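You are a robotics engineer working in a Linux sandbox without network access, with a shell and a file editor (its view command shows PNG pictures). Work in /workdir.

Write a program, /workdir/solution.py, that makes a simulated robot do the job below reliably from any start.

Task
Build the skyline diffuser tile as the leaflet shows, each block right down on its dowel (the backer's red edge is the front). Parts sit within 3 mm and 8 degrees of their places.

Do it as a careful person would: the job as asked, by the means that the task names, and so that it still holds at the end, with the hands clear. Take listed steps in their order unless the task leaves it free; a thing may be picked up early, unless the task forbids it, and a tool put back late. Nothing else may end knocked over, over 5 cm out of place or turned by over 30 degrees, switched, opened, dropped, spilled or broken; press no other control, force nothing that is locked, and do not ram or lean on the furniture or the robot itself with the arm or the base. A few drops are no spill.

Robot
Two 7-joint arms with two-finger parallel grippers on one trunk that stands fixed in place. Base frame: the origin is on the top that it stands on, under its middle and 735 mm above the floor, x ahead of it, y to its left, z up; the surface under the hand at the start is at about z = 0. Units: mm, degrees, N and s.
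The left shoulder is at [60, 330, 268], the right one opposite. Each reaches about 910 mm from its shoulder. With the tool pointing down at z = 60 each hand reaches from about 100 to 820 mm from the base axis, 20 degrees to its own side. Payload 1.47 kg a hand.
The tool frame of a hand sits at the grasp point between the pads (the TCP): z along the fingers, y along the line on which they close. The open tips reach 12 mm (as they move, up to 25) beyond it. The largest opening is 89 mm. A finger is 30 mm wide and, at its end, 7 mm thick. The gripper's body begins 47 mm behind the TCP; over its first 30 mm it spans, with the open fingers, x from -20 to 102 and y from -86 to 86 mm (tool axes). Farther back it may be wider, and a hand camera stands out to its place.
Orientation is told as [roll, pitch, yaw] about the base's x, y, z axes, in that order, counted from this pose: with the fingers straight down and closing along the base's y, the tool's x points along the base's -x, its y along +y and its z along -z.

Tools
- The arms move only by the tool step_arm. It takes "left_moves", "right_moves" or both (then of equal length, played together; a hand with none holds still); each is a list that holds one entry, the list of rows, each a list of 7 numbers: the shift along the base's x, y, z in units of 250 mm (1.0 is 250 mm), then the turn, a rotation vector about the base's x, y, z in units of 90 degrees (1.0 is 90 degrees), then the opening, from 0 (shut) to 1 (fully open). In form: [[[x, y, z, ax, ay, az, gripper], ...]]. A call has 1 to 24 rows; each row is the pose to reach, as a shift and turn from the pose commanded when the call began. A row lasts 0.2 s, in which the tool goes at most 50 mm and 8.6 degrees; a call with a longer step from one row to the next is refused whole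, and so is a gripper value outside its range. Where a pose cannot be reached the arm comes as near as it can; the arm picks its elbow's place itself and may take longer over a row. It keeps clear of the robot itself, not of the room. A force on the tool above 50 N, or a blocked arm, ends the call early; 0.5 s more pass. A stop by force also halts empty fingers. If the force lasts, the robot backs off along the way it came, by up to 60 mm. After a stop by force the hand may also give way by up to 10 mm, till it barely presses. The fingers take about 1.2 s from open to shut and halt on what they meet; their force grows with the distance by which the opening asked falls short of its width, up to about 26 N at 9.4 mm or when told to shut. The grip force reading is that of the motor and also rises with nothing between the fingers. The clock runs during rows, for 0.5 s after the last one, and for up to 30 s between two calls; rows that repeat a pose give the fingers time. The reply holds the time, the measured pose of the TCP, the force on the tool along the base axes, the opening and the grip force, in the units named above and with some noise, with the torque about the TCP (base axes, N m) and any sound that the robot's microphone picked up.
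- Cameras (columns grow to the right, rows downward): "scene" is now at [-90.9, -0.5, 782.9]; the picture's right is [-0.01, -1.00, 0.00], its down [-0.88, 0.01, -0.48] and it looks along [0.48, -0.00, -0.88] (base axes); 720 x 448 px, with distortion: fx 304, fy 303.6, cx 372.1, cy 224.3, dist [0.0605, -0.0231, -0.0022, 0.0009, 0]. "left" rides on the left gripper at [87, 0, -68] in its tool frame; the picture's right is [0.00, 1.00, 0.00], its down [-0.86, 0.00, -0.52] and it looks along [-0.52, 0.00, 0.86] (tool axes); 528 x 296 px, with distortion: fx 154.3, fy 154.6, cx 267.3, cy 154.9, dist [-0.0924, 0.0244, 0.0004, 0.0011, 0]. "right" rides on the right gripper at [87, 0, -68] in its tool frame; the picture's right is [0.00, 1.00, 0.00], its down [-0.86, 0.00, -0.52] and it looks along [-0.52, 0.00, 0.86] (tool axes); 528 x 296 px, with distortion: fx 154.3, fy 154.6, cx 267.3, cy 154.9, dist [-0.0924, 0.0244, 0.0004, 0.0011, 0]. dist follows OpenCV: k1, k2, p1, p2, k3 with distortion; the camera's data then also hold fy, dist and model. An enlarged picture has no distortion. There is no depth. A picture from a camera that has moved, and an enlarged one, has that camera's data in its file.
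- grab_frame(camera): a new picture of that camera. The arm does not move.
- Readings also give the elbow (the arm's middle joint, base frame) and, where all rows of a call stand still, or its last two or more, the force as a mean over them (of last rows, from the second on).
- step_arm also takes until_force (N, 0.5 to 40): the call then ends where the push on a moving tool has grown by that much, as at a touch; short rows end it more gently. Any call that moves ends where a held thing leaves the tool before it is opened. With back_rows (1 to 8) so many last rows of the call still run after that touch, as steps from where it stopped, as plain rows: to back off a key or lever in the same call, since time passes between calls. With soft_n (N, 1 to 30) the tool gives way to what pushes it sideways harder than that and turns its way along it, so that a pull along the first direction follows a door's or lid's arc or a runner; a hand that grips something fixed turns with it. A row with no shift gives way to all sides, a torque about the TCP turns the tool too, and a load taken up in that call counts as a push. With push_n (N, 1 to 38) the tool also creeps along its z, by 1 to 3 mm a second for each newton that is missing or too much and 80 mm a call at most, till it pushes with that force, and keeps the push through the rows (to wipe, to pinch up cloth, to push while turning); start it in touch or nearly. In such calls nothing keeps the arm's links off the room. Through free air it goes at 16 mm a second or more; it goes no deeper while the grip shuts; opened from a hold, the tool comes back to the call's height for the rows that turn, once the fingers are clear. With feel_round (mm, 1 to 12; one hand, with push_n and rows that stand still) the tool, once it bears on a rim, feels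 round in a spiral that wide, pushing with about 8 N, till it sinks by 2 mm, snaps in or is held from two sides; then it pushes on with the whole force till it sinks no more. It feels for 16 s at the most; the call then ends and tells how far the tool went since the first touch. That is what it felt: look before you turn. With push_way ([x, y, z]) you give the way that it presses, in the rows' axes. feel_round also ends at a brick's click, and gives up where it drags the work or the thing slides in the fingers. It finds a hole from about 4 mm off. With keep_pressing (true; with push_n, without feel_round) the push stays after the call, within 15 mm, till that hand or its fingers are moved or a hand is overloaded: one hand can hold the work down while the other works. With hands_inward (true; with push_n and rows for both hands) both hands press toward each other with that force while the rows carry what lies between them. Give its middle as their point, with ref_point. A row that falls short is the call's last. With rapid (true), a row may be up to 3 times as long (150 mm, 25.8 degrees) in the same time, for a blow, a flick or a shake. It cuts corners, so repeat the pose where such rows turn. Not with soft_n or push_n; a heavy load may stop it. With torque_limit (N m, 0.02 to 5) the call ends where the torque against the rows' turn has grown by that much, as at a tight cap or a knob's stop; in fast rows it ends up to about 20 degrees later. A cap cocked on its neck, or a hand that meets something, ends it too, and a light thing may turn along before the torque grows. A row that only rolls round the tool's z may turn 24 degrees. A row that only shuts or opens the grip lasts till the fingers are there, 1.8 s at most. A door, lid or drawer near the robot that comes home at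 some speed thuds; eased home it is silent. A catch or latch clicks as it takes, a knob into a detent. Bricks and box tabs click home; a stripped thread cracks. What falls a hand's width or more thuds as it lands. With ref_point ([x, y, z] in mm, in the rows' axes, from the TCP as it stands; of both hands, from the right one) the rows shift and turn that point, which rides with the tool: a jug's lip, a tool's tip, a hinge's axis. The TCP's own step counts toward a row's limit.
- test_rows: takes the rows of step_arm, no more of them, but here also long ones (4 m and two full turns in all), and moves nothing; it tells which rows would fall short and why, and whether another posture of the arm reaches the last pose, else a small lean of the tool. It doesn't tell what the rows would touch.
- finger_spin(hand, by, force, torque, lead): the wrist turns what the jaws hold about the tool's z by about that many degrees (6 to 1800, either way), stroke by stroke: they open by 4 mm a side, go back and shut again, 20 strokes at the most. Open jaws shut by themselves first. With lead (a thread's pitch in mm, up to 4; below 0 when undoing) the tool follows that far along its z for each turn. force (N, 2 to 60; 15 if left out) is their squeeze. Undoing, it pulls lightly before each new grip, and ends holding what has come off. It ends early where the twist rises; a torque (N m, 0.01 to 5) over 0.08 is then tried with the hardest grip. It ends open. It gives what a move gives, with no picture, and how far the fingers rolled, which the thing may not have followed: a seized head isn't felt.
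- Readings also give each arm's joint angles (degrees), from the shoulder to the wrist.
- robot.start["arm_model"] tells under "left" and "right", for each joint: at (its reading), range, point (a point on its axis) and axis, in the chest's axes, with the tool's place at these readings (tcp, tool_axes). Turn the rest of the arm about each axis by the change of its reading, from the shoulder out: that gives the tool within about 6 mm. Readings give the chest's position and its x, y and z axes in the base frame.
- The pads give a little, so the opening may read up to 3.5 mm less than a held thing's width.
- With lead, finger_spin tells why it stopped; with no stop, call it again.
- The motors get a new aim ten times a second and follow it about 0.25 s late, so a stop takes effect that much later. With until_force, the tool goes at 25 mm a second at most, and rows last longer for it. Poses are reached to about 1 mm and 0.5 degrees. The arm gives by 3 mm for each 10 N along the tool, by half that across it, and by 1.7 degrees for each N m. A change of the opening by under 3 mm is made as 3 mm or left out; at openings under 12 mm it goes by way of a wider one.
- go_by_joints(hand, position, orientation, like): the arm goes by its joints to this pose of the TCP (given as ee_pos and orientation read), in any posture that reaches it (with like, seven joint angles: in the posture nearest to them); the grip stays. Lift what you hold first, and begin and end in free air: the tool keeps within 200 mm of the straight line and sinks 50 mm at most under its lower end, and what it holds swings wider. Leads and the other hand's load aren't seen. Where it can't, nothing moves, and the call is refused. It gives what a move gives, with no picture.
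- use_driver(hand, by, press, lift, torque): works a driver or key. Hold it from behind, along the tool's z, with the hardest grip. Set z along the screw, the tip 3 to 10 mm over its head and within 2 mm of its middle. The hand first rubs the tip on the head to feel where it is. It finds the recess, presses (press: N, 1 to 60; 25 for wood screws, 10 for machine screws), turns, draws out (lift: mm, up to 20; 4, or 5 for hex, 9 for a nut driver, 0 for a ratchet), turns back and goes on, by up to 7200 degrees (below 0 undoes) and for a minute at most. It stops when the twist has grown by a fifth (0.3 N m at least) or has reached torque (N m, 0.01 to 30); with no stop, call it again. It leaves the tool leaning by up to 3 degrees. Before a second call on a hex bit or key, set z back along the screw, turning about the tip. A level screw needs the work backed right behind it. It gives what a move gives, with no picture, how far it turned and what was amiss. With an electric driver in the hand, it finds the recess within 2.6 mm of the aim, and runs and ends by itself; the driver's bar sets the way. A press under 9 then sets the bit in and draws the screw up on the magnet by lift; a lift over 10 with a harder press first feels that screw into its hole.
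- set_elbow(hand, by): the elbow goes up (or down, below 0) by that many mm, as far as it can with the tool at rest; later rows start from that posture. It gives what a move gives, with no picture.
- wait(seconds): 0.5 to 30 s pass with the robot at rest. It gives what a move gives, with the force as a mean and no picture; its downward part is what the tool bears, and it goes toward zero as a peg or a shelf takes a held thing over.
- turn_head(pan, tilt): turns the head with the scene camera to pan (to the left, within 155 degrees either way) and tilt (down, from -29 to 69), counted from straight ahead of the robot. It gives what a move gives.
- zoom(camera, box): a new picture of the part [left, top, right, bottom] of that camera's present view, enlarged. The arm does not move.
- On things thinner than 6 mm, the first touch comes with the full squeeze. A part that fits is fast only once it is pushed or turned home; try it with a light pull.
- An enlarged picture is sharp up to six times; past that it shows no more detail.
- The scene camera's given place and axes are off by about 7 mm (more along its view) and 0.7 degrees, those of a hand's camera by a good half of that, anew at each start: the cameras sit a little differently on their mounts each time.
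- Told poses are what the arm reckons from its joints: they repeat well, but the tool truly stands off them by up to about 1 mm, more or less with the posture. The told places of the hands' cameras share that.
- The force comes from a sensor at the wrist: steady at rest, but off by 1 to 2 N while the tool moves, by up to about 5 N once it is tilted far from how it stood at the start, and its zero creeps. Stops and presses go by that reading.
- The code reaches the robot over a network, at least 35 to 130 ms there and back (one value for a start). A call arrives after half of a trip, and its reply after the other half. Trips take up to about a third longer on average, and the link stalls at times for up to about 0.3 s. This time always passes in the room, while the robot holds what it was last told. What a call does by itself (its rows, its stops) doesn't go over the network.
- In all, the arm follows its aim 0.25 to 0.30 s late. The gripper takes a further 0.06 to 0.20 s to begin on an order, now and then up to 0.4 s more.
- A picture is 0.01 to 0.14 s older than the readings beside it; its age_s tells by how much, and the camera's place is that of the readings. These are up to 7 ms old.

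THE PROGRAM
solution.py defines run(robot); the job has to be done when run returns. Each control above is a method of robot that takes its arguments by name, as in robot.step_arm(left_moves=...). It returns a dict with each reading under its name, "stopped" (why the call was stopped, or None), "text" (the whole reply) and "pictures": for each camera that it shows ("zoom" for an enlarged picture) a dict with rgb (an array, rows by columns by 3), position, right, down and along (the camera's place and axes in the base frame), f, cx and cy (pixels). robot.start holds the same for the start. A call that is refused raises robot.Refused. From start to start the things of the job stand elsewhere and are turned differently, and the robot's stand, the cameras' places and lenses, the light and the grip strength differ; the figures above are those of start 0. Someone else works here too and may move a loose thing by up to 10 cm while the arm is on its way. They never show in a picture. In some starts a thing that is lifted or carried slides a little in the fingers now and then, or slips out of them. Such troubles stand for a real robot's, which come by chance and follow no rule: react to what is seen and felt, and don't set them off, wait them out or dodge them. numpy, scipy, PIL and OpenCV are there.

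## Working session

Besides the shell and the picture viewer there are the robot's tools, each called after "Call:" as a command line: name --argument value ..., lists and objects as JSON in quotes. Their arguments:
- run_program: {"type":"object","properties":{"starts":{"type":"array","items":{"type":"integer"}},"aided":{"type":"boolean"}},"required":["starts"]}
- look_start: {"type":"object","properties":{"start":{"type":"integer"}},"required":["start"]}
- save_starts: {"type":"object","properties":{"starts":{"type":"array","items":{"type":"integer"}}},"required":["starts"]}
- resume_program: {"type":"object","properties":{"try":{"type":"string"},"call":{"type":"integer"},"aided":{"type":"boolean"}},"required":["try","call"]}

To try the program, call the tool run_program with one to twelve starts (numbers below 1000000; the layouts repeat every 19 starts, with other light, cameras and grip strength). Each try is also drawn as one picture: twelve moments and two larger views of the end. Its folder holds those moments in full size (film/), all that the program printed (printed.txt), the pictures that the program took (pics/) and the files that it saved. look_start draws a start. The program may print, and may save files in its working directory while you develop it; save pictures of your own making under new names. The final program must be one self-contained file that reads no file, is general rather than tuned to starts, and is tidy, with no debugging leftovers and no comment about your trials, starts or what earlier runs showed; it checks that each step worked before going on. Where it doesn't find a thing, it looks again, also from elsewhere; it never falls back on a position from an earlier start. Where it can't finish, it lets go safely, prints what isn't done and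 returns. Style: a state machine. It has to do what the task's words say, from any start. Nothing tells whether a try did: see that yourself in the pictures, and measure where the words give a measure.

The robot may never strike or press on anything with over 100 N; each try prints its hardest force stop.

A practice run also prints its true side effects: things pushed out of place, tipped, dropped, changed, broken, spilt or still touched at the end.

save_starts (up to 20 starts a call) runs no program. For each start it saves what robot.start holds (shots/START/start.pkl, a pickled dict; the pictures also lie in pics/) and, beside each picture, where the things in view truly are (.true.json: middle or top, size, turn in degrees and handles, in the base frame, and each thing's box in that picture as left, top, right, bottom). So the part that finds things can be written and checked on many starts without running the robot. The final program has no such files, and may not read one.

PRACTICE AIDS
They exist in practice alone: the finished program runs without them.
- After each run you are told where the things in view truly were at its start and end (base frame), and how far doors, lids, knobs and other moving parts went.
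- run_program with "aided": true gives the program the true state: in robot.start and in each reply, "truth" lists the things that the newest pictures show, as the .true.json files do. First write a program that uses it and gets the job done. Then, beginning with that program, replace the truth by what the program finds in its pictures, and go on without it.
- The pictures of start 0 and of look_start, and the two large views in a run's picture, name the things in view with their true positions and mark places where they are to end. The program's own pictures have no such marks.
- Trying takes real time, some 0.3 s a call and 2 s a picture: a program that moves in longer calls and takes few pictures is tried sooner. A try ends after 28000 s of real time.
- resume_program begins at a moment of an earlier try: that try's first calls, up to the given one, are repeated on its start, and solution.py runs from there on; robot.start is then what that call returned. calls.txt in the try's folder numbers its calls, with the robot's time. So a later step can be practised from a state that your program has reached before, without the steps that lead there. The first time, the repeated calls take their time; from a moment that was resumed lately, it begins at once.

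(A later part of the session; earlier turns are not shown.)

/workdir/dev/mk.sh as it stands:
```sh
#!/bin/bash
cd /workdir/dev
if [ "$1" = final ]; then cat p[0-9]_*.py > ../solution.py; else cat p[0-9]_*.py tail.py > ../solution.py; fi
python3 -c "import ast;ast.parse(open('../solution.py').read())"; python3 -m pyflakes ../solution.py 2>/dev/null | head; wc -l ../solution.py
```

```bash
cd /workdir/dev; cat p6_*.py
```

```text
# ---------------------------------------------------------------- planning a pick and its placing

LOOK_Z = 300.0  # of the TCP while a hand looks down or goes by its joints
RELEASE_OPENING = SIDE + 7
CARRY_GAP = 16.0
ELBOW_ROOM = 480.0  # to the left of the backer's middle, where the table meets a wall
FOOT_ROOM = 195.0  # from the axis of an arm's foot to a hand that looks down
LEANS = range(-165, 181, 15)


@dataclass(frozen=True, eq=False)
class Grasp:
    pose: Pose  # of the tool in the block's axes
    opening: float
    cost: float


@dataclass(frozen=True, eq=False)
class Move:
    """One block's way from where it is to its goal."""
    arm: Arm
    twist: float
    block: Box
    grasp: Grasp  # None if the block is dragged
    way_in: list  # tool poses: looking down at the block, over it, near it, round it
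    route: list  # tool poses from there to over the goal
    goal: Box
    cost: float

    @property
    def tool(self):
        return self.way_in[-1]


@functools.lru_cache
def grasps(kind, lean):
    """Grips across a block by a tool that leans so far from the block's axis, the best first."""
    block, axes = Box.block(kind, Pose.level(0, 0, 0)), turn("y", lean) @ DOWN
    pad = lattice(np.arange(-13.5, 15, 3), [0], FINGERTIP - np.arange(1.5, 21, 3))
    body = hand_points(SIDE)[hand_points(SIDE)[:, 2] < -45]
    depths = np.r_[-1, 4, 11, np.arange(LENGTHS[kind] - 4, 14, -12)]
    found = []
    for aside, depth in itertools.product((0, 8, -8, 15, -15), depths):
        pose = Pose([aside, 0, block.half[2] - depth] - (FINGERTIP - 10) * axes[:, 2], axes)
        hold = (block.distance(pose @ pad) < 0).mean()
        if hold > 0.4 and block.distance(pose @ body).min() > 6:
            cost = 4.2 * (1 - hold) + abs(aside) / 15 + max(depth - 11, 0) / 30
            found += [Grasp(pose, 52, cost), Grasp(pose, 45, cost + 1.5)]
    return sorted(found, key=lambda grasp: grasp.cost)


def clearance(points, obstacles, enough=12.0):
    """The least distance of the points from the table and the obstacles, up to what is enough."""
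    low, high = points.min(0), points.max(0)
    enough = min(enough, low[2])
    for box in obstacles:
        if enough > 0 and (box.bounds[0] < high + enough).all() and (box.bounds[1] > low - enough).all():
            enough = min(enough, box.distance(points).min())
    return enough


def quarter_turns(block):
    return [block.nudged(0, 0, 0, 0, 0, yaw) for yaw in (0, 90, 180, 270)]


def lie_alike(a, b, reach):
    return apart(a, b) < reach and a.pose.R[:, 2] @ b.pose.R[:, 2] > 0.95


def squared(held):
    """A block in the tool frame once the closing pads have centred it and turned it flat against them."""
    flat = Rotation.align_vectors([[0, 1, 0]], [held.pose.R[:, 1]])[0].as_matrix() @ held.pose.R
    return replace(held, pose=Pose(held.pose.p * [1, 0, 1], flat))


def tilt_cost(axes):
    """Grows as a tool with these axes leans; infinite where it leans too far."""
    tilt = np.degrees(np.arccos(np.clip(-axes[2, 2], -1, 1)))
    return tilt / 12 + tilt ** 2 / 600 if tilt < 63 and abs(axes[2, 1]) < 0.72 else np.inf


def way_in(block, tool, obstacles):
    """Tool poses from the look at a block down to the grip; the last stretch runs along the pads."""
    closing = tool.R[:, 1]
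    look = tool_down(*block.pose.p[:2], LOOK_Z, np.degrees(np.arctan2(-closing[0], closing[1])))
    for foot in (box for box in obstacles if isinstance(box, Pillar) and box.top > LOOK_Z):
        away = (look.p - foot.pose.p) * [1, 1, 0]
        look = look.shifted(unit(away) * max(FOOT_ROOM - np.linalg.norm(away), 0))
    near = tool.shifted(35 * unit(UP - closing[2] * closing))
    tops = max(box.top for box in [block, *obstacles] if box.kind >= 0 and apart(box, block) < 200)
    lowest = (near @ hand_points(SIDE))[:, 2].min()
    return [look, near.shifted(UP * max(tops + 20 - lowest, 0)), near, tool]


class Planner:
    def __init__(self, bench, arms):
        self.bench, self.arms = bench, arms
        self.failures = []  # moves whose grip did not work out
        self.laid = []  # blocks as they have been laid down on the way to standing

    def has_failed(self, arm, twist, tool):
        return any(arm is move.arm and twist == move.twist and np.linalg.norm(tool.p - move.tool.p) < 15
                   and np.linalg.norm(turn_between(tool.R, move.tool.R)) < 8 for move in self.failures)

    def lookout(self, point, heading, distance):
        """An arm and a tool pose whose camera looks at the point along this heading, from so far; or None."""
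        obstacles = self.bench.obstacles()
        for off, arm in itertools.product((0, 20, -20), sorted(self.arms, key=lambda arm: -arm.side * point[1])):
            place = point + turn("z", heading + off)[:, 0] * (arm.mount.p[0] - distance)
            tool = tool_down(*place[:2], LOOK_Z, heading + off)
            joints = arm.posture(tool)
            if (self.swings_clear(arm, arm.home_joints, joints) and self.has_room(arm, joints, obstacles)
                    and clearance(tool @ hand_points(FULL_OPENING), obstacles) > 10):
                return arm, tool

    def swings_clear(self, arm, start, end):
        """Whether the elbow keeps off the wall while the arm goes from one posture to another by its joints."""
        limit = self.bench.backer.pose.p[1] + ELBOW_ROOM + 10 if self.bench.backer else np.inf
        return end is not None and all(arm.chain.limbs(joints)[0, 1] < limit
                                       for joints in np.linspace(start, end, 7)[1:])

    def has_room(self, arm, joints, obstacles):
        """Whether the forearm is clear of the wall, the trunk and what stands on the table."""
        limbs = arm.chain.limbs(joints)
        return (limbs[0, 1] < self.bench.backer.pose.p[1] + ELBOW_ROOM and np.hypot(*limbs.T[:2]).min() > 110
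                and clearance(limbs, [box for box in obstacles if box not in self.bench.arm_feet], 60) == 60)

    def follow(self, arm, joints, poses, obstacles):
        """The joint angles after straight moves through the poses; None if the arm would bind or hit something."""
        for pose in along(poses, 60, 20):
            joints = arm.chain.solve(pose, joints)
            if not arm.chain.within_limits(joints) or not self.has_room(arm, joints, obstacles):
                return None
        return joints

    def awkwardness(self, arm, tool, joints):
        """Grows as the hand or the elbow reaches far out, and as the arm is stretched or folded."""
        middle = self.bench.backer.pose.p
        hand, elbow = tool @ hand_points(SIDE)[::7] - middle, arm.chain.limbs(joints)[0] - middle
        beyond = [np.abs(hand[:, 1]).max() - 430, hand[:, 0].max() - 250, 2 * (elbow[1] - ELBOW_ROOM + 40),
                  2 * (90 - joints[3]), 4 * (joints[3] - 163), -arm.side * tool.p[1] / 4]
        return np.maximum(beyond, 0).sum() / 15

    def route(self, arm, joints, held, start, end, obstacles):
        """Tool poses that lift a held block (in the tool frame) clear, take it across and end over `end`; or None."""
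        load = np.vstack([hand_points(SIDE)[::7], held.skin(20)])
        hang = max(pose.p[2] - (pose @ load)[:, 2].min() for pose in [start, *along([start, end], 1000, 10)])
        least = max(start.p[2] + 15, end.p[2] + 15, hang + (max(LENGTHS) if self.bench.missing() > 1 else 0) + 20)
        halfway = start.toward(end, 0.5).R
        for corner in ([], [[end.p[0], start.p[1], 0]], [[start.p[0], end.p[1], 0]]):
            stops = [start, *[Pose(np.array(place), halfway) for place in corner], end]
            path = along(stops, 25, 8)
            heights = (z for z in np.arange(least, hang + 200, 13)
                       if all(clearance(pose.at_height(z) @ load, obstacles, CARRY_GAP) == CARRY_GAP for pose in path))
            for z in itertools.islice(heights, 0, 5, 4):
                route = [pose.at_height(z) for pose in stops]
                if self.follow(arm, joints, [start, *route, end], obstacles) is not None:
                    return route

    def ends(self, held, start, goals, obstacles):
        """The goals where the hand has room to let go, each after its cost and the tool's pose; the easiest first."""
        ends = [(goal.pose @ held.pose.inverse, goal) for goal in goals]
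        ends = [(tilt_cost(end.R) + np.linalg.norm(turn_between(start.R, end.R)) / 90
                 + np.linalg.norm(end.p - start.p) / 200, end, goal)
                for end, goal in ends if tilt_cost(end.R) < np.inf and clearance(end @ hand_points(SIDE), []) > 3]
        for cost, end, goal in sorted(ends, key=lambda entry: entry[0]):
            if clearance(end @ hand_points(RELEASE_OPENING), obstacles) > 1.5:
                yield cost, end, goal

    def best_goal(self, arm, joints, held, start, goals, obstacles):
        """The goal that the held block is brought to most easily, with its route and its cost; or None."""
        for cost, end, goal in itertools.islice(self.ends(held, start, goals, obstacles), 12):
            route = self.route(arm, joints, held, start, end, obstacles)
            if route:
                return goal, route, cost

    def grips(self, block, goals, obstacles, like):
        """For each side from which the hand can take the block, the best grasp that suits one of the goals."""
        sides = [(tilt_cost(turned.pose.R @ turn("y", lean) @ DOWN), turned, lean)
                 for turned in quarter_turns(block) for lean in LEANS]
        for cost, turned, lean in sorted((side for side in sides if side[0] < np.inf), key=lambda side: side[0]):
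            axes = turn("y", lean) @ DOWN
            facing = [goal for goal in goals if tilt_cost(goal.pose.R @ axes) < np.inf]
            if not facing or (like and np.linalg.norm(turn_between(turned.pose.R @ axes, like.tool.R)) > 20):
                continue
            for grasp in grasps(block.kind, lean):
                tool = turned.pose @ grasp.pose
                gap = clearance(tool @ hand_points(grasp.opening), obstacles)
                if gap > 3.5 and any(self.ends(replace(turned, pose=grasp.pose.inverse), tool, facing, obstacles)):
                    yield cost, cost + grasp.cost + (12 - gap) ** 2 / 12, turned, grasp
                    break

    def postures(self, way, obstacles, like=None):
        """Each arm and twist with which the tool can come down this way, and the joint angles at its end."""
        choices = [(like.arm, like.twist)] if like else [(arm, twist) for arm in self.arms for twist in arm.twists]
        for arm, twist in choices:
            if self.has_failed(arm, twist, way[-1]) or (twist and np.linalg.norm((way[-1].p - arm.shoulder)[:2]) > 220):
                continue
            joints = arm.posture(way[0], twist)
            if self.swings_clear(arm, arm.home_joints, joints):
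                joints = self.follow(arm, joints, way, obstacles)
                if joints is not None:
                    yield arm, twist, joints

    def move(self, block, goals, like=None, without=None):
        """The easiest way of taking a block to one of the goals, or None; with `like`, from nearly the same side."""
        obstacles, best = self.bench.obstacles(block, without), None
        goals = [turned for goal in goals for turned in quarter_turns(goal)]
        for least, grip_cost, turned, grasp in self.grips(block, goals, obstacles, like):
            if best and least >= best.cost - 3:
                break
            way, held = way_in(block, turned.pose @ grasp.pose, obstacles), replace(turned, pose=grasp.pose.inverse)
            if any(clearance(pose @ hand_points(grasp.opening), obstacles) < 3 for pose in along(way, 25, 15)):
                continue
            for arm, twist, joints in self.postures(way, obstacles, like):
                cost = grip_cost + abs(twist) / 15 + self.awkwardness(arm, way[-1], joints)
                if not best or cost < best.cost - 1:
                    goal, route, more = self.best_goal(arm, joints, held, way[-1], goals, obstacles) or (None, None, 0)
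                    if goal and (not best or cost + more < best.cost):
                        best = Move(arm, twist, turned, grasp, way, route, goal, cost + more)
        return best

    def move_aside(self, block, away_from=()):
        """A move that stands the block on open table, or else lays it down, best so that it can then be stood up."""
        bench = self.bench
        move = self.move(block, bench.free_spots(block, away_from))
        if move or block.upright:
            return move
        goals = [goal for goal in bench.free_spots(block, away_from, lying=True)
                 if not any(lie_alike(goal, other, 40) for other in [block, *self.laid])]
        moves = []
        while len(moves) < 10 and (move := self.move(block, goals)):
            moves.append(move)
            if self.move(move.goal, bench.free_spots(block), without=block):
                moves = [move]
                break
            goals = [goal for goal in goals if not lie_alike(goal, move.goal, 150)]
        if moves:
            move = max(moves, key=lambda move: apart(move.goal, block))
            self.laid.append(move.goal)
            return move

    def can_take(self, block, without=None):
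        """Whether a hand could take the block away, be it only to lay it down."""
        return self.move(block, self.bench.free_spots(block, lying=not block.upright), without=without) is not None

    def make_room(self, wanted, others):
        """A move that takes away one of the others, which keep the hands from the wanted block."""
        near = sorted((block for block in others if 0 < apart(block, wanted) < 150), key=lambda b: apart(b, wanted))
        nearest = [block for block in near if block in self.bench.loose and apart(block, wanted) < 90]
        in_the_way = itertools.chain((block for block in near if self.can_take(wanted, without=block)), nearest)
        return next(filter(None, (self.move_aside(block, [wanted]) for block in in_the_way)), None)

    def drag(self, block):
        """A move without a grasp: the shut fingers bear on a long, lying block and draw it toward more room."""
        if block.kind == BROWN or block.top > SIDE + 12:
            return None
        obstacles, skin = self.bench.obstacles(block), block.grown(-8).skin(15)
        touch = block.pose.p + 200 * UP * (1 - block.entry(block.pose.p + 200 * UP, block.pose.p))
        options = []
        for heading in range(0, 360, 10):
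            for length in range(20, 181, 20):
                shift = length * turn("z", heading)[:, 0]
                room = min(box.distance(skin + shift).min() for box in obstacles)
                if room < 0:
                    break
                options += [(min(room, 80) - length / 8, shift)] if length > 40 else []
        for _, shift in sorted(options, key=lambda option: -option[0])[:30:3]:
            for lean, yaw in itertools.product((0, 20, -20), range(0, 360, 15)):
                axes = turn("z", yaw) @ turn("y", lean) @ DOWN
                way = way_in(block, Pose(touch - FINGERTIP * axes[:, 2], axes), obstacles)
                end = way[-1].shifted(shift)
                if all(clearance(pose @ hand_points(0), obstacles) > 4 for pose in along([end, *way[::-1]], 25, 15)):
                    for arm, twist, joints in self.postures(way, obstacles):
                        if self.follow(arm, joints, [way[-1], end], obstacles) is not None:
                            return Move(arm, twist, block, None, way, [end], block.carried(Pose.level(*shift)), 0)

    def next_move(self, busy_arm):
        """Clear away what fell on or by the tile; then a block of the present step goes to its seat, or toward it."""
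        bench = self.bench
        for block in bench.loose:
            gap = bench.backer.distance(block.skin(15) * [1, 1, 0]).min()
            if gap < (1 if block.upright else 70):
                move = (self.move_aside(block) or self.make_room(block, bench.loose) or self.drag(block)
                        or gap < 1 and self.make_room(block, bench.placed.values()))
                if move:
                    return move
        blocks = bench.of_kind(bench.step)
        direct = filter(None, (self.move(block, bench.seats(block.kind)) for block in blocks if block.upright))
        move = min(direct, key=lambda move: move.cost + 2 * (move.arm is not busy_arm), default=None)
        for block in blocks:
            move = move or self.move_aside(block) or self.make_room(block, bench.loose)
        return move or next(filter(None, map(self.drag, blocks)), None)
```

```bash
cd /workdir/dev; cat p7_*.py
```

```text
# ---------------------------------------------------------------- the job

MOST_STEPS = 500


class State(enum.Enum):
    FIND_BACKER = enum.auto()
    CALIBRATE = enum.auto()
    READ_PLAN = enum.auto()
    SURVEY = enum.auto()
    SEARCH = enum.auto()
    CHOOSE = enum.auto()
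    APPROACH = enum.auto()
    GRIP = enum.auto()
    CARRY = enum.auto()
    REROUTE = enum.auto()
    AIM = enum.auto()
    SEAT = enum.auto()
    SET_DOWN = enum.auto()
    RELEASE = enum.auto()
    DRAG = enum.auto()
    LOST = enum.auto()
    INSPECT = enum.auto()
    GIVE_UP = enum.auto()
    DONE = enum.auto()


class Job:
    """Each state is the method of its name, which returns the next state."""

    def __init__(self, robot):
        self.link = Link(robot)
        self.arms = [Arm(self.link, "left"), Arm(self.link, "right")]
        self.bench = Bench(self.arms)
        self.planner = Planner(self.bench, self.arms)
        self.scene_error = np.zeros(6)
        self.clue = np.array([130.0, 0.0, 0.0])  # where a missing block is looked for first
        self.unfound = 0  # blocks that the last search did not find
        self.move = None  # the move under way
        self.held = None  # its block in the tool frame
        self.down = None  # the tool pose at which that block is right down
        self.tries = collections.Counter()
        self.problem = "there were too many setbacks"

    def run(self):
        state = State.FIND_BACKER
        try:
            for _ in range(MOST_STEPS):
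                state = getattr(self, state.name.lower())()
                if state is State.DONE:
                    return
        except Exception as error:  # whatever it is, the hands still have to let go safely
            self.problem = f"the step {state.name} failed with {error!r}"
        self.give_up()

    # ---- helpers

    def stop(self, problem):
        self.problem = problem
        return State.GIVE_UP

    def may_try(self, what, times):
        self.tries[what] += 1
        return self.tries[what] <= times

    def go(self, arm, pose, twist=0):
        """Take one hand to a pose high over the table while the other is parked; tells whether it got there."""
        if pose is not arm.home and not self.park(self.arms[arm is self.arms[0]]):
            return False
        if arm.pose.p[2] < LOOK_Z - 60:
            arm.move(arm.commanded.at_height(LOOK_Z))
        joints = arm.read("joint angles")
        direct = abs(joints[4] - twist) < 90 and self.planner.swings_clear(arm, joints, arm.posture(pose, twist))
        return (direct or pose is arm.home or self.park(arm)) and arm.travel(pose, twist)

    def park(self, *arms):
        return all([arm.is_at(arm.home) or self.go(arm, arm.home) for arm in arms or self.arms])

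    def scene_picture(self, points):
        return self.link.zoom("scene", camera_pose(self.link.start["pictures"]["scene"]), points)

    def looks(self, point, headings, distance, corners):
        """Views by the hands' cameras of what lies between the corners, along each heading that can be had."""
        for heading in headings:
            lookout = self.planner.lookout(point, heading, distance)
            if lookout and self.go(*lookout):
                yield lookout[0].view(corners)

    def pictures_of_the_middle(self):
        yield self.scene_picture(lattice((100, 520), (-300, 300), (0,)))
        for x, y, arm in itertools.product((330, 420), (0, 120), self.arms):
            if self.go(arm, tool_down(x, arm.side * y, LOOK_Z, 30 * arm.side)):
                yield arm.picture(area_corners(area_round(arm.pose.p, 220), 0))

    def views_behind_the_backer(self):
        middle = self.bench.backer.pose.p
        self.park()
        scene = View(self.scene_picture(middle + lattice((130, 380), (-380, 320), (0, 200))), self.scene_error)
        yield scene
        plans = [leaflet_at(*guess).pose @ PLAN_MIDDLE for guess in leaflet_guesses(scene, self.bench.backer)[:1]]
        for plan in [*plans, *(middle + lattice([210], (-200, 0, 200), [50]))]:
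            yield from self.looks(plan, (20, -20), 130, plan + lattice((-110, 110), (-200, 280), (-50, 100)))

    def examine(self, block):
        """Look at the ends of a fallen block to see which of them has the hole."""
        for end in sorted((1, -1), key=lambda end: -end * block.pose.R[2, 2]):
            axis = end * block.pose.R[:, 2]
            heading = np.degrees(np.arctan2(-axis[1], -axis[0]))
            for view in self.looks(block.pose.p, heading + np.array([0, 35, -35]), 120 + 200 * np.hypot(*axis[:2]),
                                   block.grown(25).corners):
                behind = [box for box in self.bench.fixed + self.bench.loose if box is not block]
                seen, _ = fit_box([view], block, (3, 2, 1), (2, 2, 1, 1, 1, 2), behind)
                turned = right_way_round(view, seen, behind)
                if turned:
                    flipped = turned.pose.R[:, 2] @ block.pose.R[:, 2] < 0
                    return block.nudged(0, 0, 0, 0, 180 * flipped, 0)
        return block

    def give_up_grip(self):
        """Note that this grip did not work out, and take the hand back up."""
        move, arm = self.move, self.move.arm
        self.planner.failures.append(move)
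        if arm.pose.p[2] < move.way_in[1].p[2] - 3:
            arm.move(*[pose for pose in move.way_in[2::-1] if pose.p[2] > arm.pose.p[2]], step=12.0)
        return State.APPROACH

    # ---- states: getting to know the table

    def find_backer(self):
        """Look for the backer with the scene camera, then with the hands' cameras."""
        if not self.park():
            return self.stop("the hands could not be moved out of the way")
        self.bench.backer = next(filter(None, map(find_backer, self.pictures_of_the_middle())), None)
        return State.CALIBRATE if self.bench.backer else self.stop("the backer was not found")

    def calibrate(self):
        """Each hand looks at the backer from several sides, which tells how its camera sits."""
        bench = self.bench
        for arm in self.arms:
            pictures = []
            for yaw, aside, z in ((0, 50, 180), (0, -50, 180), (90, 50, 240), (90, -50, 180), (180, 0, 180)):
                spot = Pose.level(*bench.backer.pose.p, arm.side * yaw) @ [40, aside, 0]
                pose = tool_down(*spot[:2], z, arm.side * yaw)
                if arm.travel(pose) if pictures else self.go(arm, pose):
                    pictures.append(arm.picture(bench.backer.grown((20, 20, 0)).corners))
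            backer, error, support = calibrate(pictures, bench.backer, 12, 4) if len(pictures) > 2 else (None, None, 0)
            if support < 0.75:
                return (State.FIND_BACKER if self.may_try("calibrate", 2) else
                        self.stop(f"the {arm.name} hand's camera does not make out the backer"))
            bench.backer, arm.backer, arm.mount_error = backer, backer, error
        self.park()
        picture = self.scene_picture(bench.backer.grown((120, 160, 0)).corners)
        _, error, support = calibrate([picture], bench.backer, 0.01, 7)
        self.scene_error = error * (support > 0.6)
        return State.READ_PLAN

    def read_plan(self):
        """Read from the leaflet which kind of block goes on which dowel."""
        for view in self.views_behind_the_backer():
            found = read_leaflet(view, self.bench.backer)
            if found:
                self.bench.leaflet, self.bench.plan = found
                return State.SURVEY
        return self.stop("the leaflet could not be read")

    def survey(self):
        """Find the loose blocks with the scene camera, half of the table at a time."""
        self.park()
        for area in ((0, 640, -50, 540), (0, 640, -540, 50)):
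            near, far = sorted(area[2:], key=abs)
            points = [[0, near, 0], [0, 0.75 * far, 0], [620, far, 100], [620, near, 100]]
            self.bench.update([View(self.scene_picture(points), self.scene_error)], area)
        return State.CHOOSE

    def search(self):
        """Look at one place after another from several sides till no block is missing."""
        bench = self.bench
        for place in bench.search_places(self.clue):
            area = area_round(place, 135)
            views = list(self.looks(place, 45 + 20 * self.tries["search"] + np.arange(0, 360, 90), 190,
                                    area_corners(area_round(place, 120), 80)))
            if len(views) > 1:
                bench.update(views, area)
                for block in bench.add_fallen(views, area):
                    bench.loose[bench.loose.index(block)] = self.examine(block)
            if not bench.missing():
                break
        bench.dropped.clear()
        self.unfound = bench.missing()
        return State.CHOOSE

    def choose(self):
        """Decide on the next move, once all blocks are accounted for."""
        bench, kind = self.bench, self.bench.step
        if kind is None:
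            return State.INSPECT
        self.unfound = min(self.unfound, bench.missing())
        if bench.missing() > self.unfound:
            return State.SEARCH
        if not bench.of_kind(kind):
            return State.SEARCH if self.may_try("search", 2) else self.stop(f"a {KINDS[kind]} block was not found")
        move = self.planner.next_move(self.move and self.move.arm)
        if move:
            self.move = move
            bench.take(move.block)
            bench.loose.append(move.block)
            return State.APPROACH if move.grasp else State.DRAG
        if not self.may_try("search", 3):
            return self.stop(f"the hands cannot get at a {KINDS[kind]} block")
        self.planner.failures.clear()
        self.clue = bench.of_kind(kind)[0].pose.p
        bench.loose = [block for block in bench.loose if block.kind != kind]
        return State.SEARCH

    # ---- states: moving a block

    def approach(self):
        """Go over the block and look at it and its neighbours anew."""
        bench, move, arm = self.bench, self.move, self.move.arm
        if not self.go(arm, move.way_in[0], move.twist):
            self.planner.failures.append(move)
            return State.CHOOSE
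        self.clue = move.block.pose.p
        view = arm.view(area_corners(area_round(self.clue, 105), 60))
        found = bench.update([view], area_round(self.clue, 125))
        block = next((block for block in found if block.kind == move.block.kind and overlap(block, move.block)), None)
        if block is None:
            self.planner.failures.append(move)
            bench.loose = [other for other in bench.loose if other is not move.block]
            return State.CHOOSE
        turned = abs(block.pose.R[2, 2]) > 0.8 and right_way_round(view, block, bench.obstacles(block)) or block
        bench.loose[bench.loose.index(block)] = turned
        goals = bench.seats(block.kind) if bench.cell_under(move.goal) else [move.goal]
        again = self.planner.move(turned, goals, like=move)
        if again is None:
            self.planner.failures.append(move)
            return State.CHOOSE
        bench.loose[bench.loose.index(turned)] = again.block
        self.move = again
        return State.GRIP

    def grip(self):
        """Come down round the block, see that it is still there, and shut the fingers on it."""
        bench, move, arm = self.bench, self.move, self.move.arm
        _, over, near, tool = move.way_in
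        if not arm.can_follow([over, near, tool, *move.route, move.goal.pose @ move.grasp.pose]):
            self.planner.failures.append(move)
            return State.CHOOSE
        arm.opening = move.grasp.opening
        if not (arm.move(over) and arm.move(near, tool, step=5.0, until_force=6)):
            return self.give_up_grip()
        view = arm.view(move.block.grown(15).corners)
        block, support = fit_box([view], move.block, (4, 2, 1), LEVEL, bench.obstacles(move.block))
        if support < 0.42 or np.linalg.norm(block.pose.p - move.block.pose.p) > 5:
            return self.give_up_grip()
        arm.set_opening(0)
        bench.take(move.block)
        if not arm.holds_block:
            arm.set_opening(move.grasp.opening)
            return self.give_up_grip()
        self.held = squared(block.carried(arm.pose.inverse))
        self.tries["seat"] = self.tries["reroute"] = 0
        return State.CARRY

    def carry(self):
        """Lift the block clear and take it over its goal."""
        move, arm = self.move, self.move.arm
        end = move.goal.pose @ self.held.pose.inverse
        route = self.planner.route(arm, arm.read("joint angles"), self.held, arm.commanded, end, self.bench.obstacles())
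        arrived = arm.move(arm.commanded.shifted(UP * 10), step=5.0) and arm.move(*route or move.route)
        if not arm.holds_block:
            return State.LOST
        return State.AIM if arrived else State.REROUTE

    def reroute(self):
        """The held block cannot go where it was meant to: choose open table for it instead."""
        bench, arm = self.bench, self.move.arm
        block, obstacles = self.held.carried(arm.pose), bench.obstacles()
        for lying in (False, True) if self.may_try("reroute", 4) else ():
            goals = [goal for spot in bench.free_spots(block, lying=lying) for goal in quarter_turns(spot)]
            found = self.planner.best_goal(arm, arm.read("joint angles"), self.held, arm.commanded, goals, obstacles)
            if found:
                self.move = replace(self.move, goal=found[0], route=found[1])
                return State.CARRY
        return self.stop("there is no way to a place for the block in the hand")

    def aim(self):
        """Hold the block just over what lies below, and see how it sits in the hand and over the tile."""
        bench, move, arm = self.bench, self.move, self.move.arm
        goal, cell = move.goal.pose, bench.cell_under(move.goal)
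        tops = [block.top for block in bench.placed.values() if apart(block, move.goal) < 60]
        rise = UP * (max([DOWEL_TOP_Z, *tops]) + 12 - move.goal.bottom)
        if cell:
            arm.feel_down((goal @ self.held.pose.inverse).p[2] + rise[2], step=5.0)
        if not arm.holds_block:
            return State.LOST
        block = self.held.carried(arm.pose)
        view = arm.view(np.vstack([block.grown(12).corners, area_corners(area_round(goal.p, 55), 20)]))
        block = fit_held(view, block)
        self.held = block.carried(arm.pose.inverse)
        if cell:
            view.covers.append(block.grown(1.5))
            tile, share = fit_tile(view, arm.backer, [seated(arm.backer, at, bench.plan[at]) for at in bench.placed])
            goal = (tile if share > 0.5 else arm.backer).pose @ bench.backer.pose.inverse @ goal
        tool = goal @ self.held.pose.inverse
        over = tool.at_height(max(tool.p[2] + rise[2], arm.commanded.p[2]))
        if np.linalg.norm(turn_between(arm.pose.R, tool.R)) > 0.6:
            arm.move(over)
        foot = [0, 0, 10 - self.held.half[2]]
        self.down = Pose(goal @ foot - arm.pose.R @ (self.held.pose @ foot), arm.commanded.R)
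        arm.move(self.down.at_height(over.p[2] - 3))
        return State.SEAT if cell else State.SET_DOWN

    def seat(self):
        """Lower the block till it is right down; where it catches, let it give way or move it off the catch."""
        arm, floor, nudge = self.move.arm, self.down.p[2], np.zeros(3)
        for _ in range(6):
            free = arm.feel_down(floor - 5)
            caught = arm.pose.p[2] - floor
            if free or not arm.holds_block:
                break
            if caught < 1.5:
                return State.RELEASE
            catch = arm.press(9 if caught > 8 else 16, self.held.carried(arm.pose).bottom)
            height = arm.pose.p[2] - floor
            if arm.holds_block and height < (2 if caught > 8 else 4):
                return State.RELEASE
            if height > caught - 3:
                nudge -= 0.9 * unit(catch)
                if np.linalg.norm(nudge) > 2 or not arm.back_off(13):
                    break
                arm.move(self.down.shifted(nudge).at_height(arm.pose.p[2]))
        if not arm.holds_block:
            return State.LOST
        arm.back_off(max(self.move.route[-1].p[2] - arm.pose.p[2], 13))
        return State.CARRY if self.may_try("seat", 2) else State.REROUTE

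    def set_down(self):
        """Lower the block till it meets the table."""
        arm = self.move.arm
        arm.feel_down(self.down.p[2] - 10, step=4.0)
        if not arm.holds_block:
            return State.LOST
        if arm.pose.p[2] < self.down.p[2] + 22 or self.tries["reroute"] > 2:
            return State.RELEASE
        self.bench.taken_spots.append(self.move.goal)
        return State.REROUTE

    def release(self):
        """Open the fingers a little and draw them up and away."""
        arm = self.move.arm
        arm.set_opening(RELEASE_OPENING)
        if arm.read("gripper_width") < SIDE + 3:
            return self.stop("the fingers do not open")
        self.held = None
        self.bench.add(self.move.goal)
        if not arm.back_off(35):
            return self.stop("the hand does not come away from a block")
        return State.CHOOSE

    def drag(self):
        """Touch the block from above with shut fingers and draw it along under a light push."""
        move, arm = self.move, self.move.arm
        (look, over, near, tool), end = move.way_in, move.route[-1]
        self.planner.failures.append(move)
        if not (self.go(arm, look, move.twist) and arm.can_follow([over, near, tool, end])):
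            return State.CHOOSE
        if not self.may_try("drag", 8):
            return self.stop(f"a {KINDS[move.block.kind]} block cannot be drawn clear")
        arm.set_opening(0)
        if arm.move(over) and not arm.feel_down(tool.p[2] - 8) and arm.pose.p[2] < tool.p[2] + 12:
            z = arm.pose.p[2] - 2
            arm.move(tool.at_height(z), end.at_height(z), step=10.0, until_force=20)
        arm.back_off(20)
        self.bench.take(move.block)
        return State.LOST

    def lost(self):
        """The block has left the hand; it will be looked for under where the hand is."""
        bench, arm, kind = self.bench, self.move.arm, self.move.block.kind
        bench.dropped[kind] = bench.known(kind) + 1
        self.held, self.clue = None, arm.pose.p
        arm.set_opening(RELEASE_OPENING)
        arm.back_off(35)
        return State.CHOOSE

    # ---- states: the end

    def inspect(self):
        """Look at the full tile; what seems amiss is looked at from other sides before it is done anew."""
        bench, doubtful = self.bench, CELLS
        tile = bench.backer.grown((0, 0, max(LENGTHS))).corners.clip([-np.inf, -np.inf, 0])
        for headings, distance in (((45, 135, 225), 70), ((0, 90, 180, 270), 120)):
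            views = list(self.looks(bench.backer.pose.p, headings, distance, tile))
            doubtful = [cell for cell in doubtful if not views or not bench.looks_set(views, cell)]
            if not doubtful:
                if not self.park():
                    return self.stop("a hand is not back at its rest")
                print("The tile is built: all sixteen blocks are down on their dowels.")
                return State.DONE
        if not views or not self.may_try("inspect", 2):
            return self.stop(f"the blocks at (row, column) {doubtful} are not seen to be right down")
        self.clue = bench.placed[doubtful[0]].pose.p
        for cell in doubtful:
            del bench.placed[cell]
        return State.CHOOSE

    def give_up(self):
        """Put down what is in the hand, take the hands away and tell what is left to do."""
        if self.held:
            arm = self.move.arm
            arm.feel_down(arm.pose.p[2] - self.held.carried(arm.pose).bottom - 5, step=4.0)
            arm.set_opening(RELEASE_OPENING)
            arm.back_off(35)
        self.park()
        left = [f"{len(self.bench.open_cells(kind))} {name}" for kind, name in enumerate(KINDS)
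                if self.bench.plan and self.bench.open_cells(kind)]
        print(f"Not finished: {self.problem}. Blocks still to set: "
              f"{', '.join(left) or ('none' if self.bench.plan else 'all')}.")
        return State.DONE


def run(robot):
    Job(robot).run()
```

```bash
cd /workdir/dev; ./mk.sh final; cmp ../solution.py final_021.py && echo same; tail -25 ../runs/024_start210/trace.txt | cut -c1-400; echo ------; tail -70 ../runs/024_start215/trace.txt | cut -c1-330
```

```text
1876 ../solution.py
same
506 t981 cpu0.0 seat->RELEASE off [-0.3 -0.2  0.2] 
508 t984 cpu0.4 choose->APPROACH right k3 [ 421.9 -270.9   50.8] up1.0 tilt0 g0.0 c1.5 -> (2, 3) 
512 t995 cpu0.6 approach->GRIP right k3 [ 421.8 -269.7   50.8] up1.0 tilt0 g0.0 c1.5 -> (2, 3) miss[0, 0, 0, 0] 
522 t1010 cpu0.2 aim->SEAT held [0.4 0.1 0.3] [-0. -0. -0.] ['tile[0.9 0.8] -0.07 s0.87']
524 t1018 cpu0.0 seat->RELEASE off [0.3 0.1 0.3] 
526 t1022 cpu0.4 choose->APPROACH right k3 [ 481.5 -346.9   50.8] up1.0 tilt0 g0.0 c2.6 -> (0, 2) 
529 t1027 cpu0.4 approach->GRIP right k3 [ 481.1 -346.5   50.8] up1.0 tilt0 g0.0 c2.5 -> (0, 2) miss[0, 0, 0, 0] 
539 t1042 cpu0.2 aim->SEAT held [-1.1 -0.1  0.1] [-0.   0.2  0. ] ['tile[-0.1  0.6] -0.10 s0.82']
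541 t1051 cpu0.0 seat->RELEASE off [0.1 0.3 0.3] 
543 t1054 cpu0.2 choose->APPROACH left k3 [561.9 200.7  50.8] up1.0 tilt0 g0.0 c5.3 -> (3, 1) 
547 t1066 cpu0.6 approach->GRIP left k3 [562.5 200.5  50.8] up1.0 tilt0 g0.0 c5.5 -> (3, 1) miss[0, 0, 0, 0] 
   STOP step_arm stopped in row 6 (left hand): the held thing left the tool; the commanded pose is now the measured one
554 t1076 cpu0.0 carry->LOST  
556 t1080 cpu0.0 lost->CHOOSE  
556 t1080 cpu0.0 choose->SEARCH left k3 [562.5 200.5  50.8] up1.0 tilt0 g0.0 c5.5 -> (3, 1) 
560 t1091 cpu1.6 search->CHOOSE  miss[0, 0, 0, 0] 
560 t1091 cpu1.8 choose->SEARCH left k3 [562.5 200.5  50.8] up1.0 tilt0 g0.0 c5.5 -> (3, 1) 
566 t1109 cpu2.2 search->CHOOSE  miss[0, 0, 0, 0] 
566 t1109 cpu1.6 choose->SEARCH left k3 [562.5 200.5  50.8] up1.0 tilt0 g0.0 c5.5 -> (3, 1) 
572 t1126 cpu2.1 search->CHOOSE  miss[0, 0, 0, 0] 
572 t1126 cpu1.6 choose->SEARCH left k3 [562.5 200.5  50.8] up1.0 tilt0 g0.0 c5.5 -> (3, 1) 
578 t1142 cpu2.3 search->CHOOSE  miss[0, 0, 0, 0] 
578 t1142 cpu1.6 choose->GIVE_UP left k3 [562.5 200.5  50.8] up1.0 tilt0 g0.0 c5.5 -> (3, 1) 
Not finished: the hands cannot get at a pale four-inch block. Blocks still to set: 1 pale four-inch.
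579 t1148 cpu0.0 give_up->DONE  
------
207 t435 cpu0.3 approach->GRIP left k0 [351.6  96.1  32. ] up-0.9 tilt3 g2.6 c18.6 -> [ 195.  -114.1   19.1] miss[0, 0, 0, 0] 
217 t454 cpu0.2 aim->SET_DOWN held [-4.3 -0.  -1.6] [0. 0. 0.] 
219 t462 cpu0.0 set_down->RELEASE off [-0.6 -0.5 -0.5] 
221 t466 cpu8.8 choose->APPROACH left k0 [ 195.  -114.1   19.1] up0.0 tilt0 g0.4 c4.7 -> [295.  235.9  19.1] 
224 t481 cpu0.5 approach->GRIP left k0 [ 197.3 -115.    19.1] up0.0 tilt0 g0.4 c4.3 -> [295.  235.9  19.1] miss[0, 0, 0, 0] 
234 t499 cpu0.2 aim->SET_DOWN held [-0.4 -0.  -2.1] [ 0.  -0.2  0. ] 
235 t503 cpu0.0 set_down->RELEASE off [ 0.5 -0.   0.4] 
237 t506 cpu8.7 choose->APPROACH left k0 [295.  235.9  19.1] up0.0 tilt0 g1.0 c6.1 -> [ 270.  -114.1   19.1] 
240 t518 cpu0.5 approach->GRIP left k0 [295.7 236.4  19.1] up0.0 tilt0 g1.0 c6.3 -> [ 270.  -114.1   19.1] miss[0, 0, 0, 0] 
249 t534 cpu0.2 aim->SET_DOWN held [-0.3 -0.  -1.4] [-0.  0. -0.] 
250 t538 cpu0.0 set_down->RELEASE off [ 0.2 -0.5 -0.7] 
252 t541 cpu4.4 choose->APPROACH right k0 [ 270.  -114.1   19.1] up0.0 tilt0 g1.0 c3.9 -> [ 270.  -114.1   19.1] 
256 t554 cpu0.6 approach->GRIP right k0 [ 273.1 -117.5   19.1] up0.0 tilt0 g1.0 c4.0 -> [ 270.  -114.1   19.1] miss[0, 0, 0, 0] 
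266 t573 cpu0.2 aim->SET_DOWN held [-0.8 -0.   0.9] [-0.  -0.1 -0. ] 
267 t576 cpu0.0 set_down->RELEASE off [0.1 0.  1.2] 
269 t580 cpu1.2 choose->APPROACH right k0 [ 270.  -114.1   19.1] up0.0 tilt30 g2.3 c20.4 -> [145.  -64.1  12.7] 
272 t588 cpu0.7 approach->GRIP right k0 [ 269.9 -113.3   19.1] up0.0 tilt30 g2.3 c20.3 -> [145.  -64.1  12.7] miss[0, 0, 0, 0] 
281 t605 cpu0.2 aim->SET_DOWN held [-0.2 -0.  -0.7] [ 0.  -0.2  0. ] 
282 t608 cpu0.0 set_down->RELEASE off [ 0.3 -0.2 15.6] 
284 t611 cpu0.3 choose->APPROACH right k0 [145.  -64.1  12.7] up1.0 tilt0 g1.2 c3.9 -> (0, 1) 
287 t620 cpu0.5 approach->GRIP right k0 [143.1 -64.   12.7] up1.0 tilt0 g1.2 c3.9 -> (0, 1) miss[0, 0, 0, 0] 
   INJECTED [280.5  31.2 101.8]
298 t638 cpu0.0 carry->LOST  
300 t642 cpu0.0 lost->CHOOSE  
300 t642 cpu0.0 choose->SEARCH right k0 [143.1 -64.   12.7] up1.0 tilt0 g1.2 c3.9 -> (0, 1) 
314 t676 cpu5.0 search->CHOOSE  miss[0, 0, 0, 0] ['fallen k0 n4 [264.6  24.   31.2] ax[0.  0.5 0.9]', 'FLIPPED']
314 t676 cpu2.0 choose->APPROACH left k0 [301.8   0.1  24.7] up1.0 tilt0 g2.4 c8.3 -> [ 270.  -114.1   12.7] 
316 t684 cpu0.3 approach->GRIP left k0 [300.8   1.7  24.7] up1.0 tilt0 g3.5 c9.8 -> [ 270.  -114.1   12.7] miss[0, 0, 0, 0] 
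325 t698 cpu0.3 aim->SET_DOWN held [ 0.8 -0.2 -0.1] [ 0.  -0.1  0.1] 
326 t703 cpu0.0 set_down->RELEASE off [ 0.2 -0.4 -0.2] 
328 t706 cpu4.0 choose->APPROACH left k0 [228.3  48.3  24.7] up1.0 tilt0 g2.4 c9.1 -> [170.  -89.1  12.7] 
331 t715 cpu0.2 approach->GRIP left k0 [228.3  51.6  24.7] up1.0 tilt0 g2.4 c8.3 -> [170.  -89.1  12.7] miss[0, 0, 0, 0] 
340 t727 cpu0.2 aim->SET_DOWN held [ 1.3 -0.2 -0.9] [-0.   0.1  0.1] 
341 t731 cpu0.0 set_down->RELEASE off [-0.1 -0.4 -0.4] 
343 t735 cpu32.4 choose->APPROACH left k0 [265.8  25.8  31.2] up-0.9 tilt47 g2.6 c19.2 -> [245.  460.9  19.1] 
346 t773 cpu0.4 approach->GRIP left k0 [267.6  24.6  31.2] up-0.9 tilt47 g2.6 c19.2 -> [245.  460.9  19.1] miss[0, 0, 0, 0] 
355 t788 cpu0.2 aim->SET_DOWN held [-4.  -0.   1.2] [-0.  -0.1 -0. ] 
357 t795 cpu0.0 set_down->RELEASE off [0.3 0.1 2.2] 
359 t798 cpu0.5 choose->APPROACH left k0 [170.6 -86.4  12.7] up1.0 tilt0 g1.2 c3.4 -> (3, 2) 
362 t806 cpu0.5 approach->GRIP left k0 [169.7 -87.5  12.7] up1.0 tilt0 g1.2 c3.5 -> (3, 2) miss[0, 0, 0, 0] 
373 t822 cpu0.3 aim->SEAT held [ 0.1 -0.  -0.1] [ 0.  -0.1 -0. ] ['tile[0.4 0.3] 0.54 s0.51']
375 t826 cpu0.0 seat->RELEASE off [ 0.6 -0.6  0.3] ['[ 0.3 -0.  11.9]>[ 0.6 -0.6  0.3] c[-13.5  15. ]']
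377 t830 cpu0.2 choose->APPROACH right k0 [ 271.2 -113.8   12.7] up1.0 tilt0 g1.2 c2.9 -> (1, 3) 
381 t838 cpu0.7 approach->GRIP right k0 [ 272.3 -115.8   12.7] up1.0 tilt0 g1.2 c2.9 -> (1, 3) miss[0, 0, 0, 0] 
392 t856 cpu0.2 aim->SEAT held [-0.2 -0.2 -0.1] [ 0.  -0.2  0. ] ['tile[-1.   0.6] -0.10 s1.00']
393 t859 cpu0.0 seat->RELEASE off [0.3 0.4 0.1] 
395 t862 cpu20.5 choose->APPROACH left k0 [245.  460.9  19.1] up0.0 tilt15 g0.6 c16.8 -> [ 195.  -114.1   19.1] 
399 t890 cpu0.4 approach->GRIP left k0 [242.4 462.   19.1] up0.0 tilt15 g0.6 c16.9 -> [ 195.  -114.1   19.1] miss[0, 0, 0, 0] 
409 t907 cpu0.2 aim->SET_DOWN held [-0.4  0.  -0.1] [-0.   0.1 -0. ] 
411 t915 cpu0.0 set_down->RELEASE off [-0.1 -0.1 -0.5] 
413 t918 cpu11.0 choose->APPROACH left k0 [ 195.  -114.1   19.1] up0.0 tilt0 g0.4 c4.7 -> [295.  235.9  19.1] 
416 t933 cpu0.4 approach->GRIP left k0 [ 193.7 -112.    19.1] up0.0 tilt0 g0.4 c4.7 -> [295.  235.9  19.1] miss[0, 0, 0, 0] 
   INJECTED [272.4 147.4  92.3]
428 t954 cpu0.0 carry->LOST  
430 t958 cpu0.0 lost->CHOOSE  
430 t958 cpu0.0 choose->SEARCH left k0 [ 193.7 -112.    19.1] up0.0 tilt0 g0.4 c4.7 -> [295.  235.9  19.1] 
441 t981 cpu8.9 search->CHOOSE  miss[0, 0, 0, 0] ['fallen k0 n4 [412.8 155.3  19.1] ax[ 0.  1. -0.]']
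441 t981 cpu1.0 choose->APPROACH left k1 [382.2 224.1  25.4] up1.0 tilt0 g0.0 c0.5 -> [295.  235.9  25.4] 
443 t985 cpu0.6 approach->GRIP left k1 [381.7 224.1  25.4] up1.0 tilt0 g0.0 c0.5 -> [295.  235.9  25.4] miss[0, 0, 0, 0] 
452 t999 cpu0.2 aim->SET_DOWN held [ 0.8  0.  -0.4] [ 0.  0. -0.] 
453 t1001 cpu0.0 set_down->RELEASE off [ 0.5 -0.5  0.4] 
455 t1004 cpu1.7 choose->SEARCH left k1 [381.7 224.1  25.4] up1.0 tilt0 g0.0 c0.5 -> [295.  235.9  25.4] 
468 t1037 cpu7.9 search->CHOOSE  miss[0, 0, 0, 0] ['fallen k0 n4 [411.8 154.1  19.1] ax[ 0.1  1.  -0. ]']
468 t1037 cpu1.7 choose->SEARCH left k1 [381.7 224.1  25.4] up1.0 tilt0 g0.0 c0.5 -> [295.  235.9  25.4] 
478 t1062 cpu7.3 search->CHOOSE  miss[0, 0, 0, 0] ['fallen k0 n4 [411.9 154.9  19.1] ax[ 0.1  1.  -0. ]']
478 t1062 cpu1.6 choose->SEARCH left k1 [381.7 224.1  25.4] up1.0 tilt0 g0.0 c0.5 -> [295.  235.9  25.4] 
488 t1086 cpu7.5 search->CHOOSE  miss[0, 0, 0, 0] ['fallen k0 n4 [412.  155.   19.1] ax[ 0.  1. -0.]']
488 t1086 cpu1.7 choose->GIVE_UP left k1 [381.7 224.1  25.4] up1.0 tilt0 g0.0 c0.5 -> [295.  235.9  25.4] 
Not finished: the hands cannot get at a brown one-inch block. Blocks still to set: 1 brown one-inch, 4 grey two-inch, 4 orange three-inch, 4 pale four-inch.
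489 t1091 cpu0.0 give_up->DONE  
```

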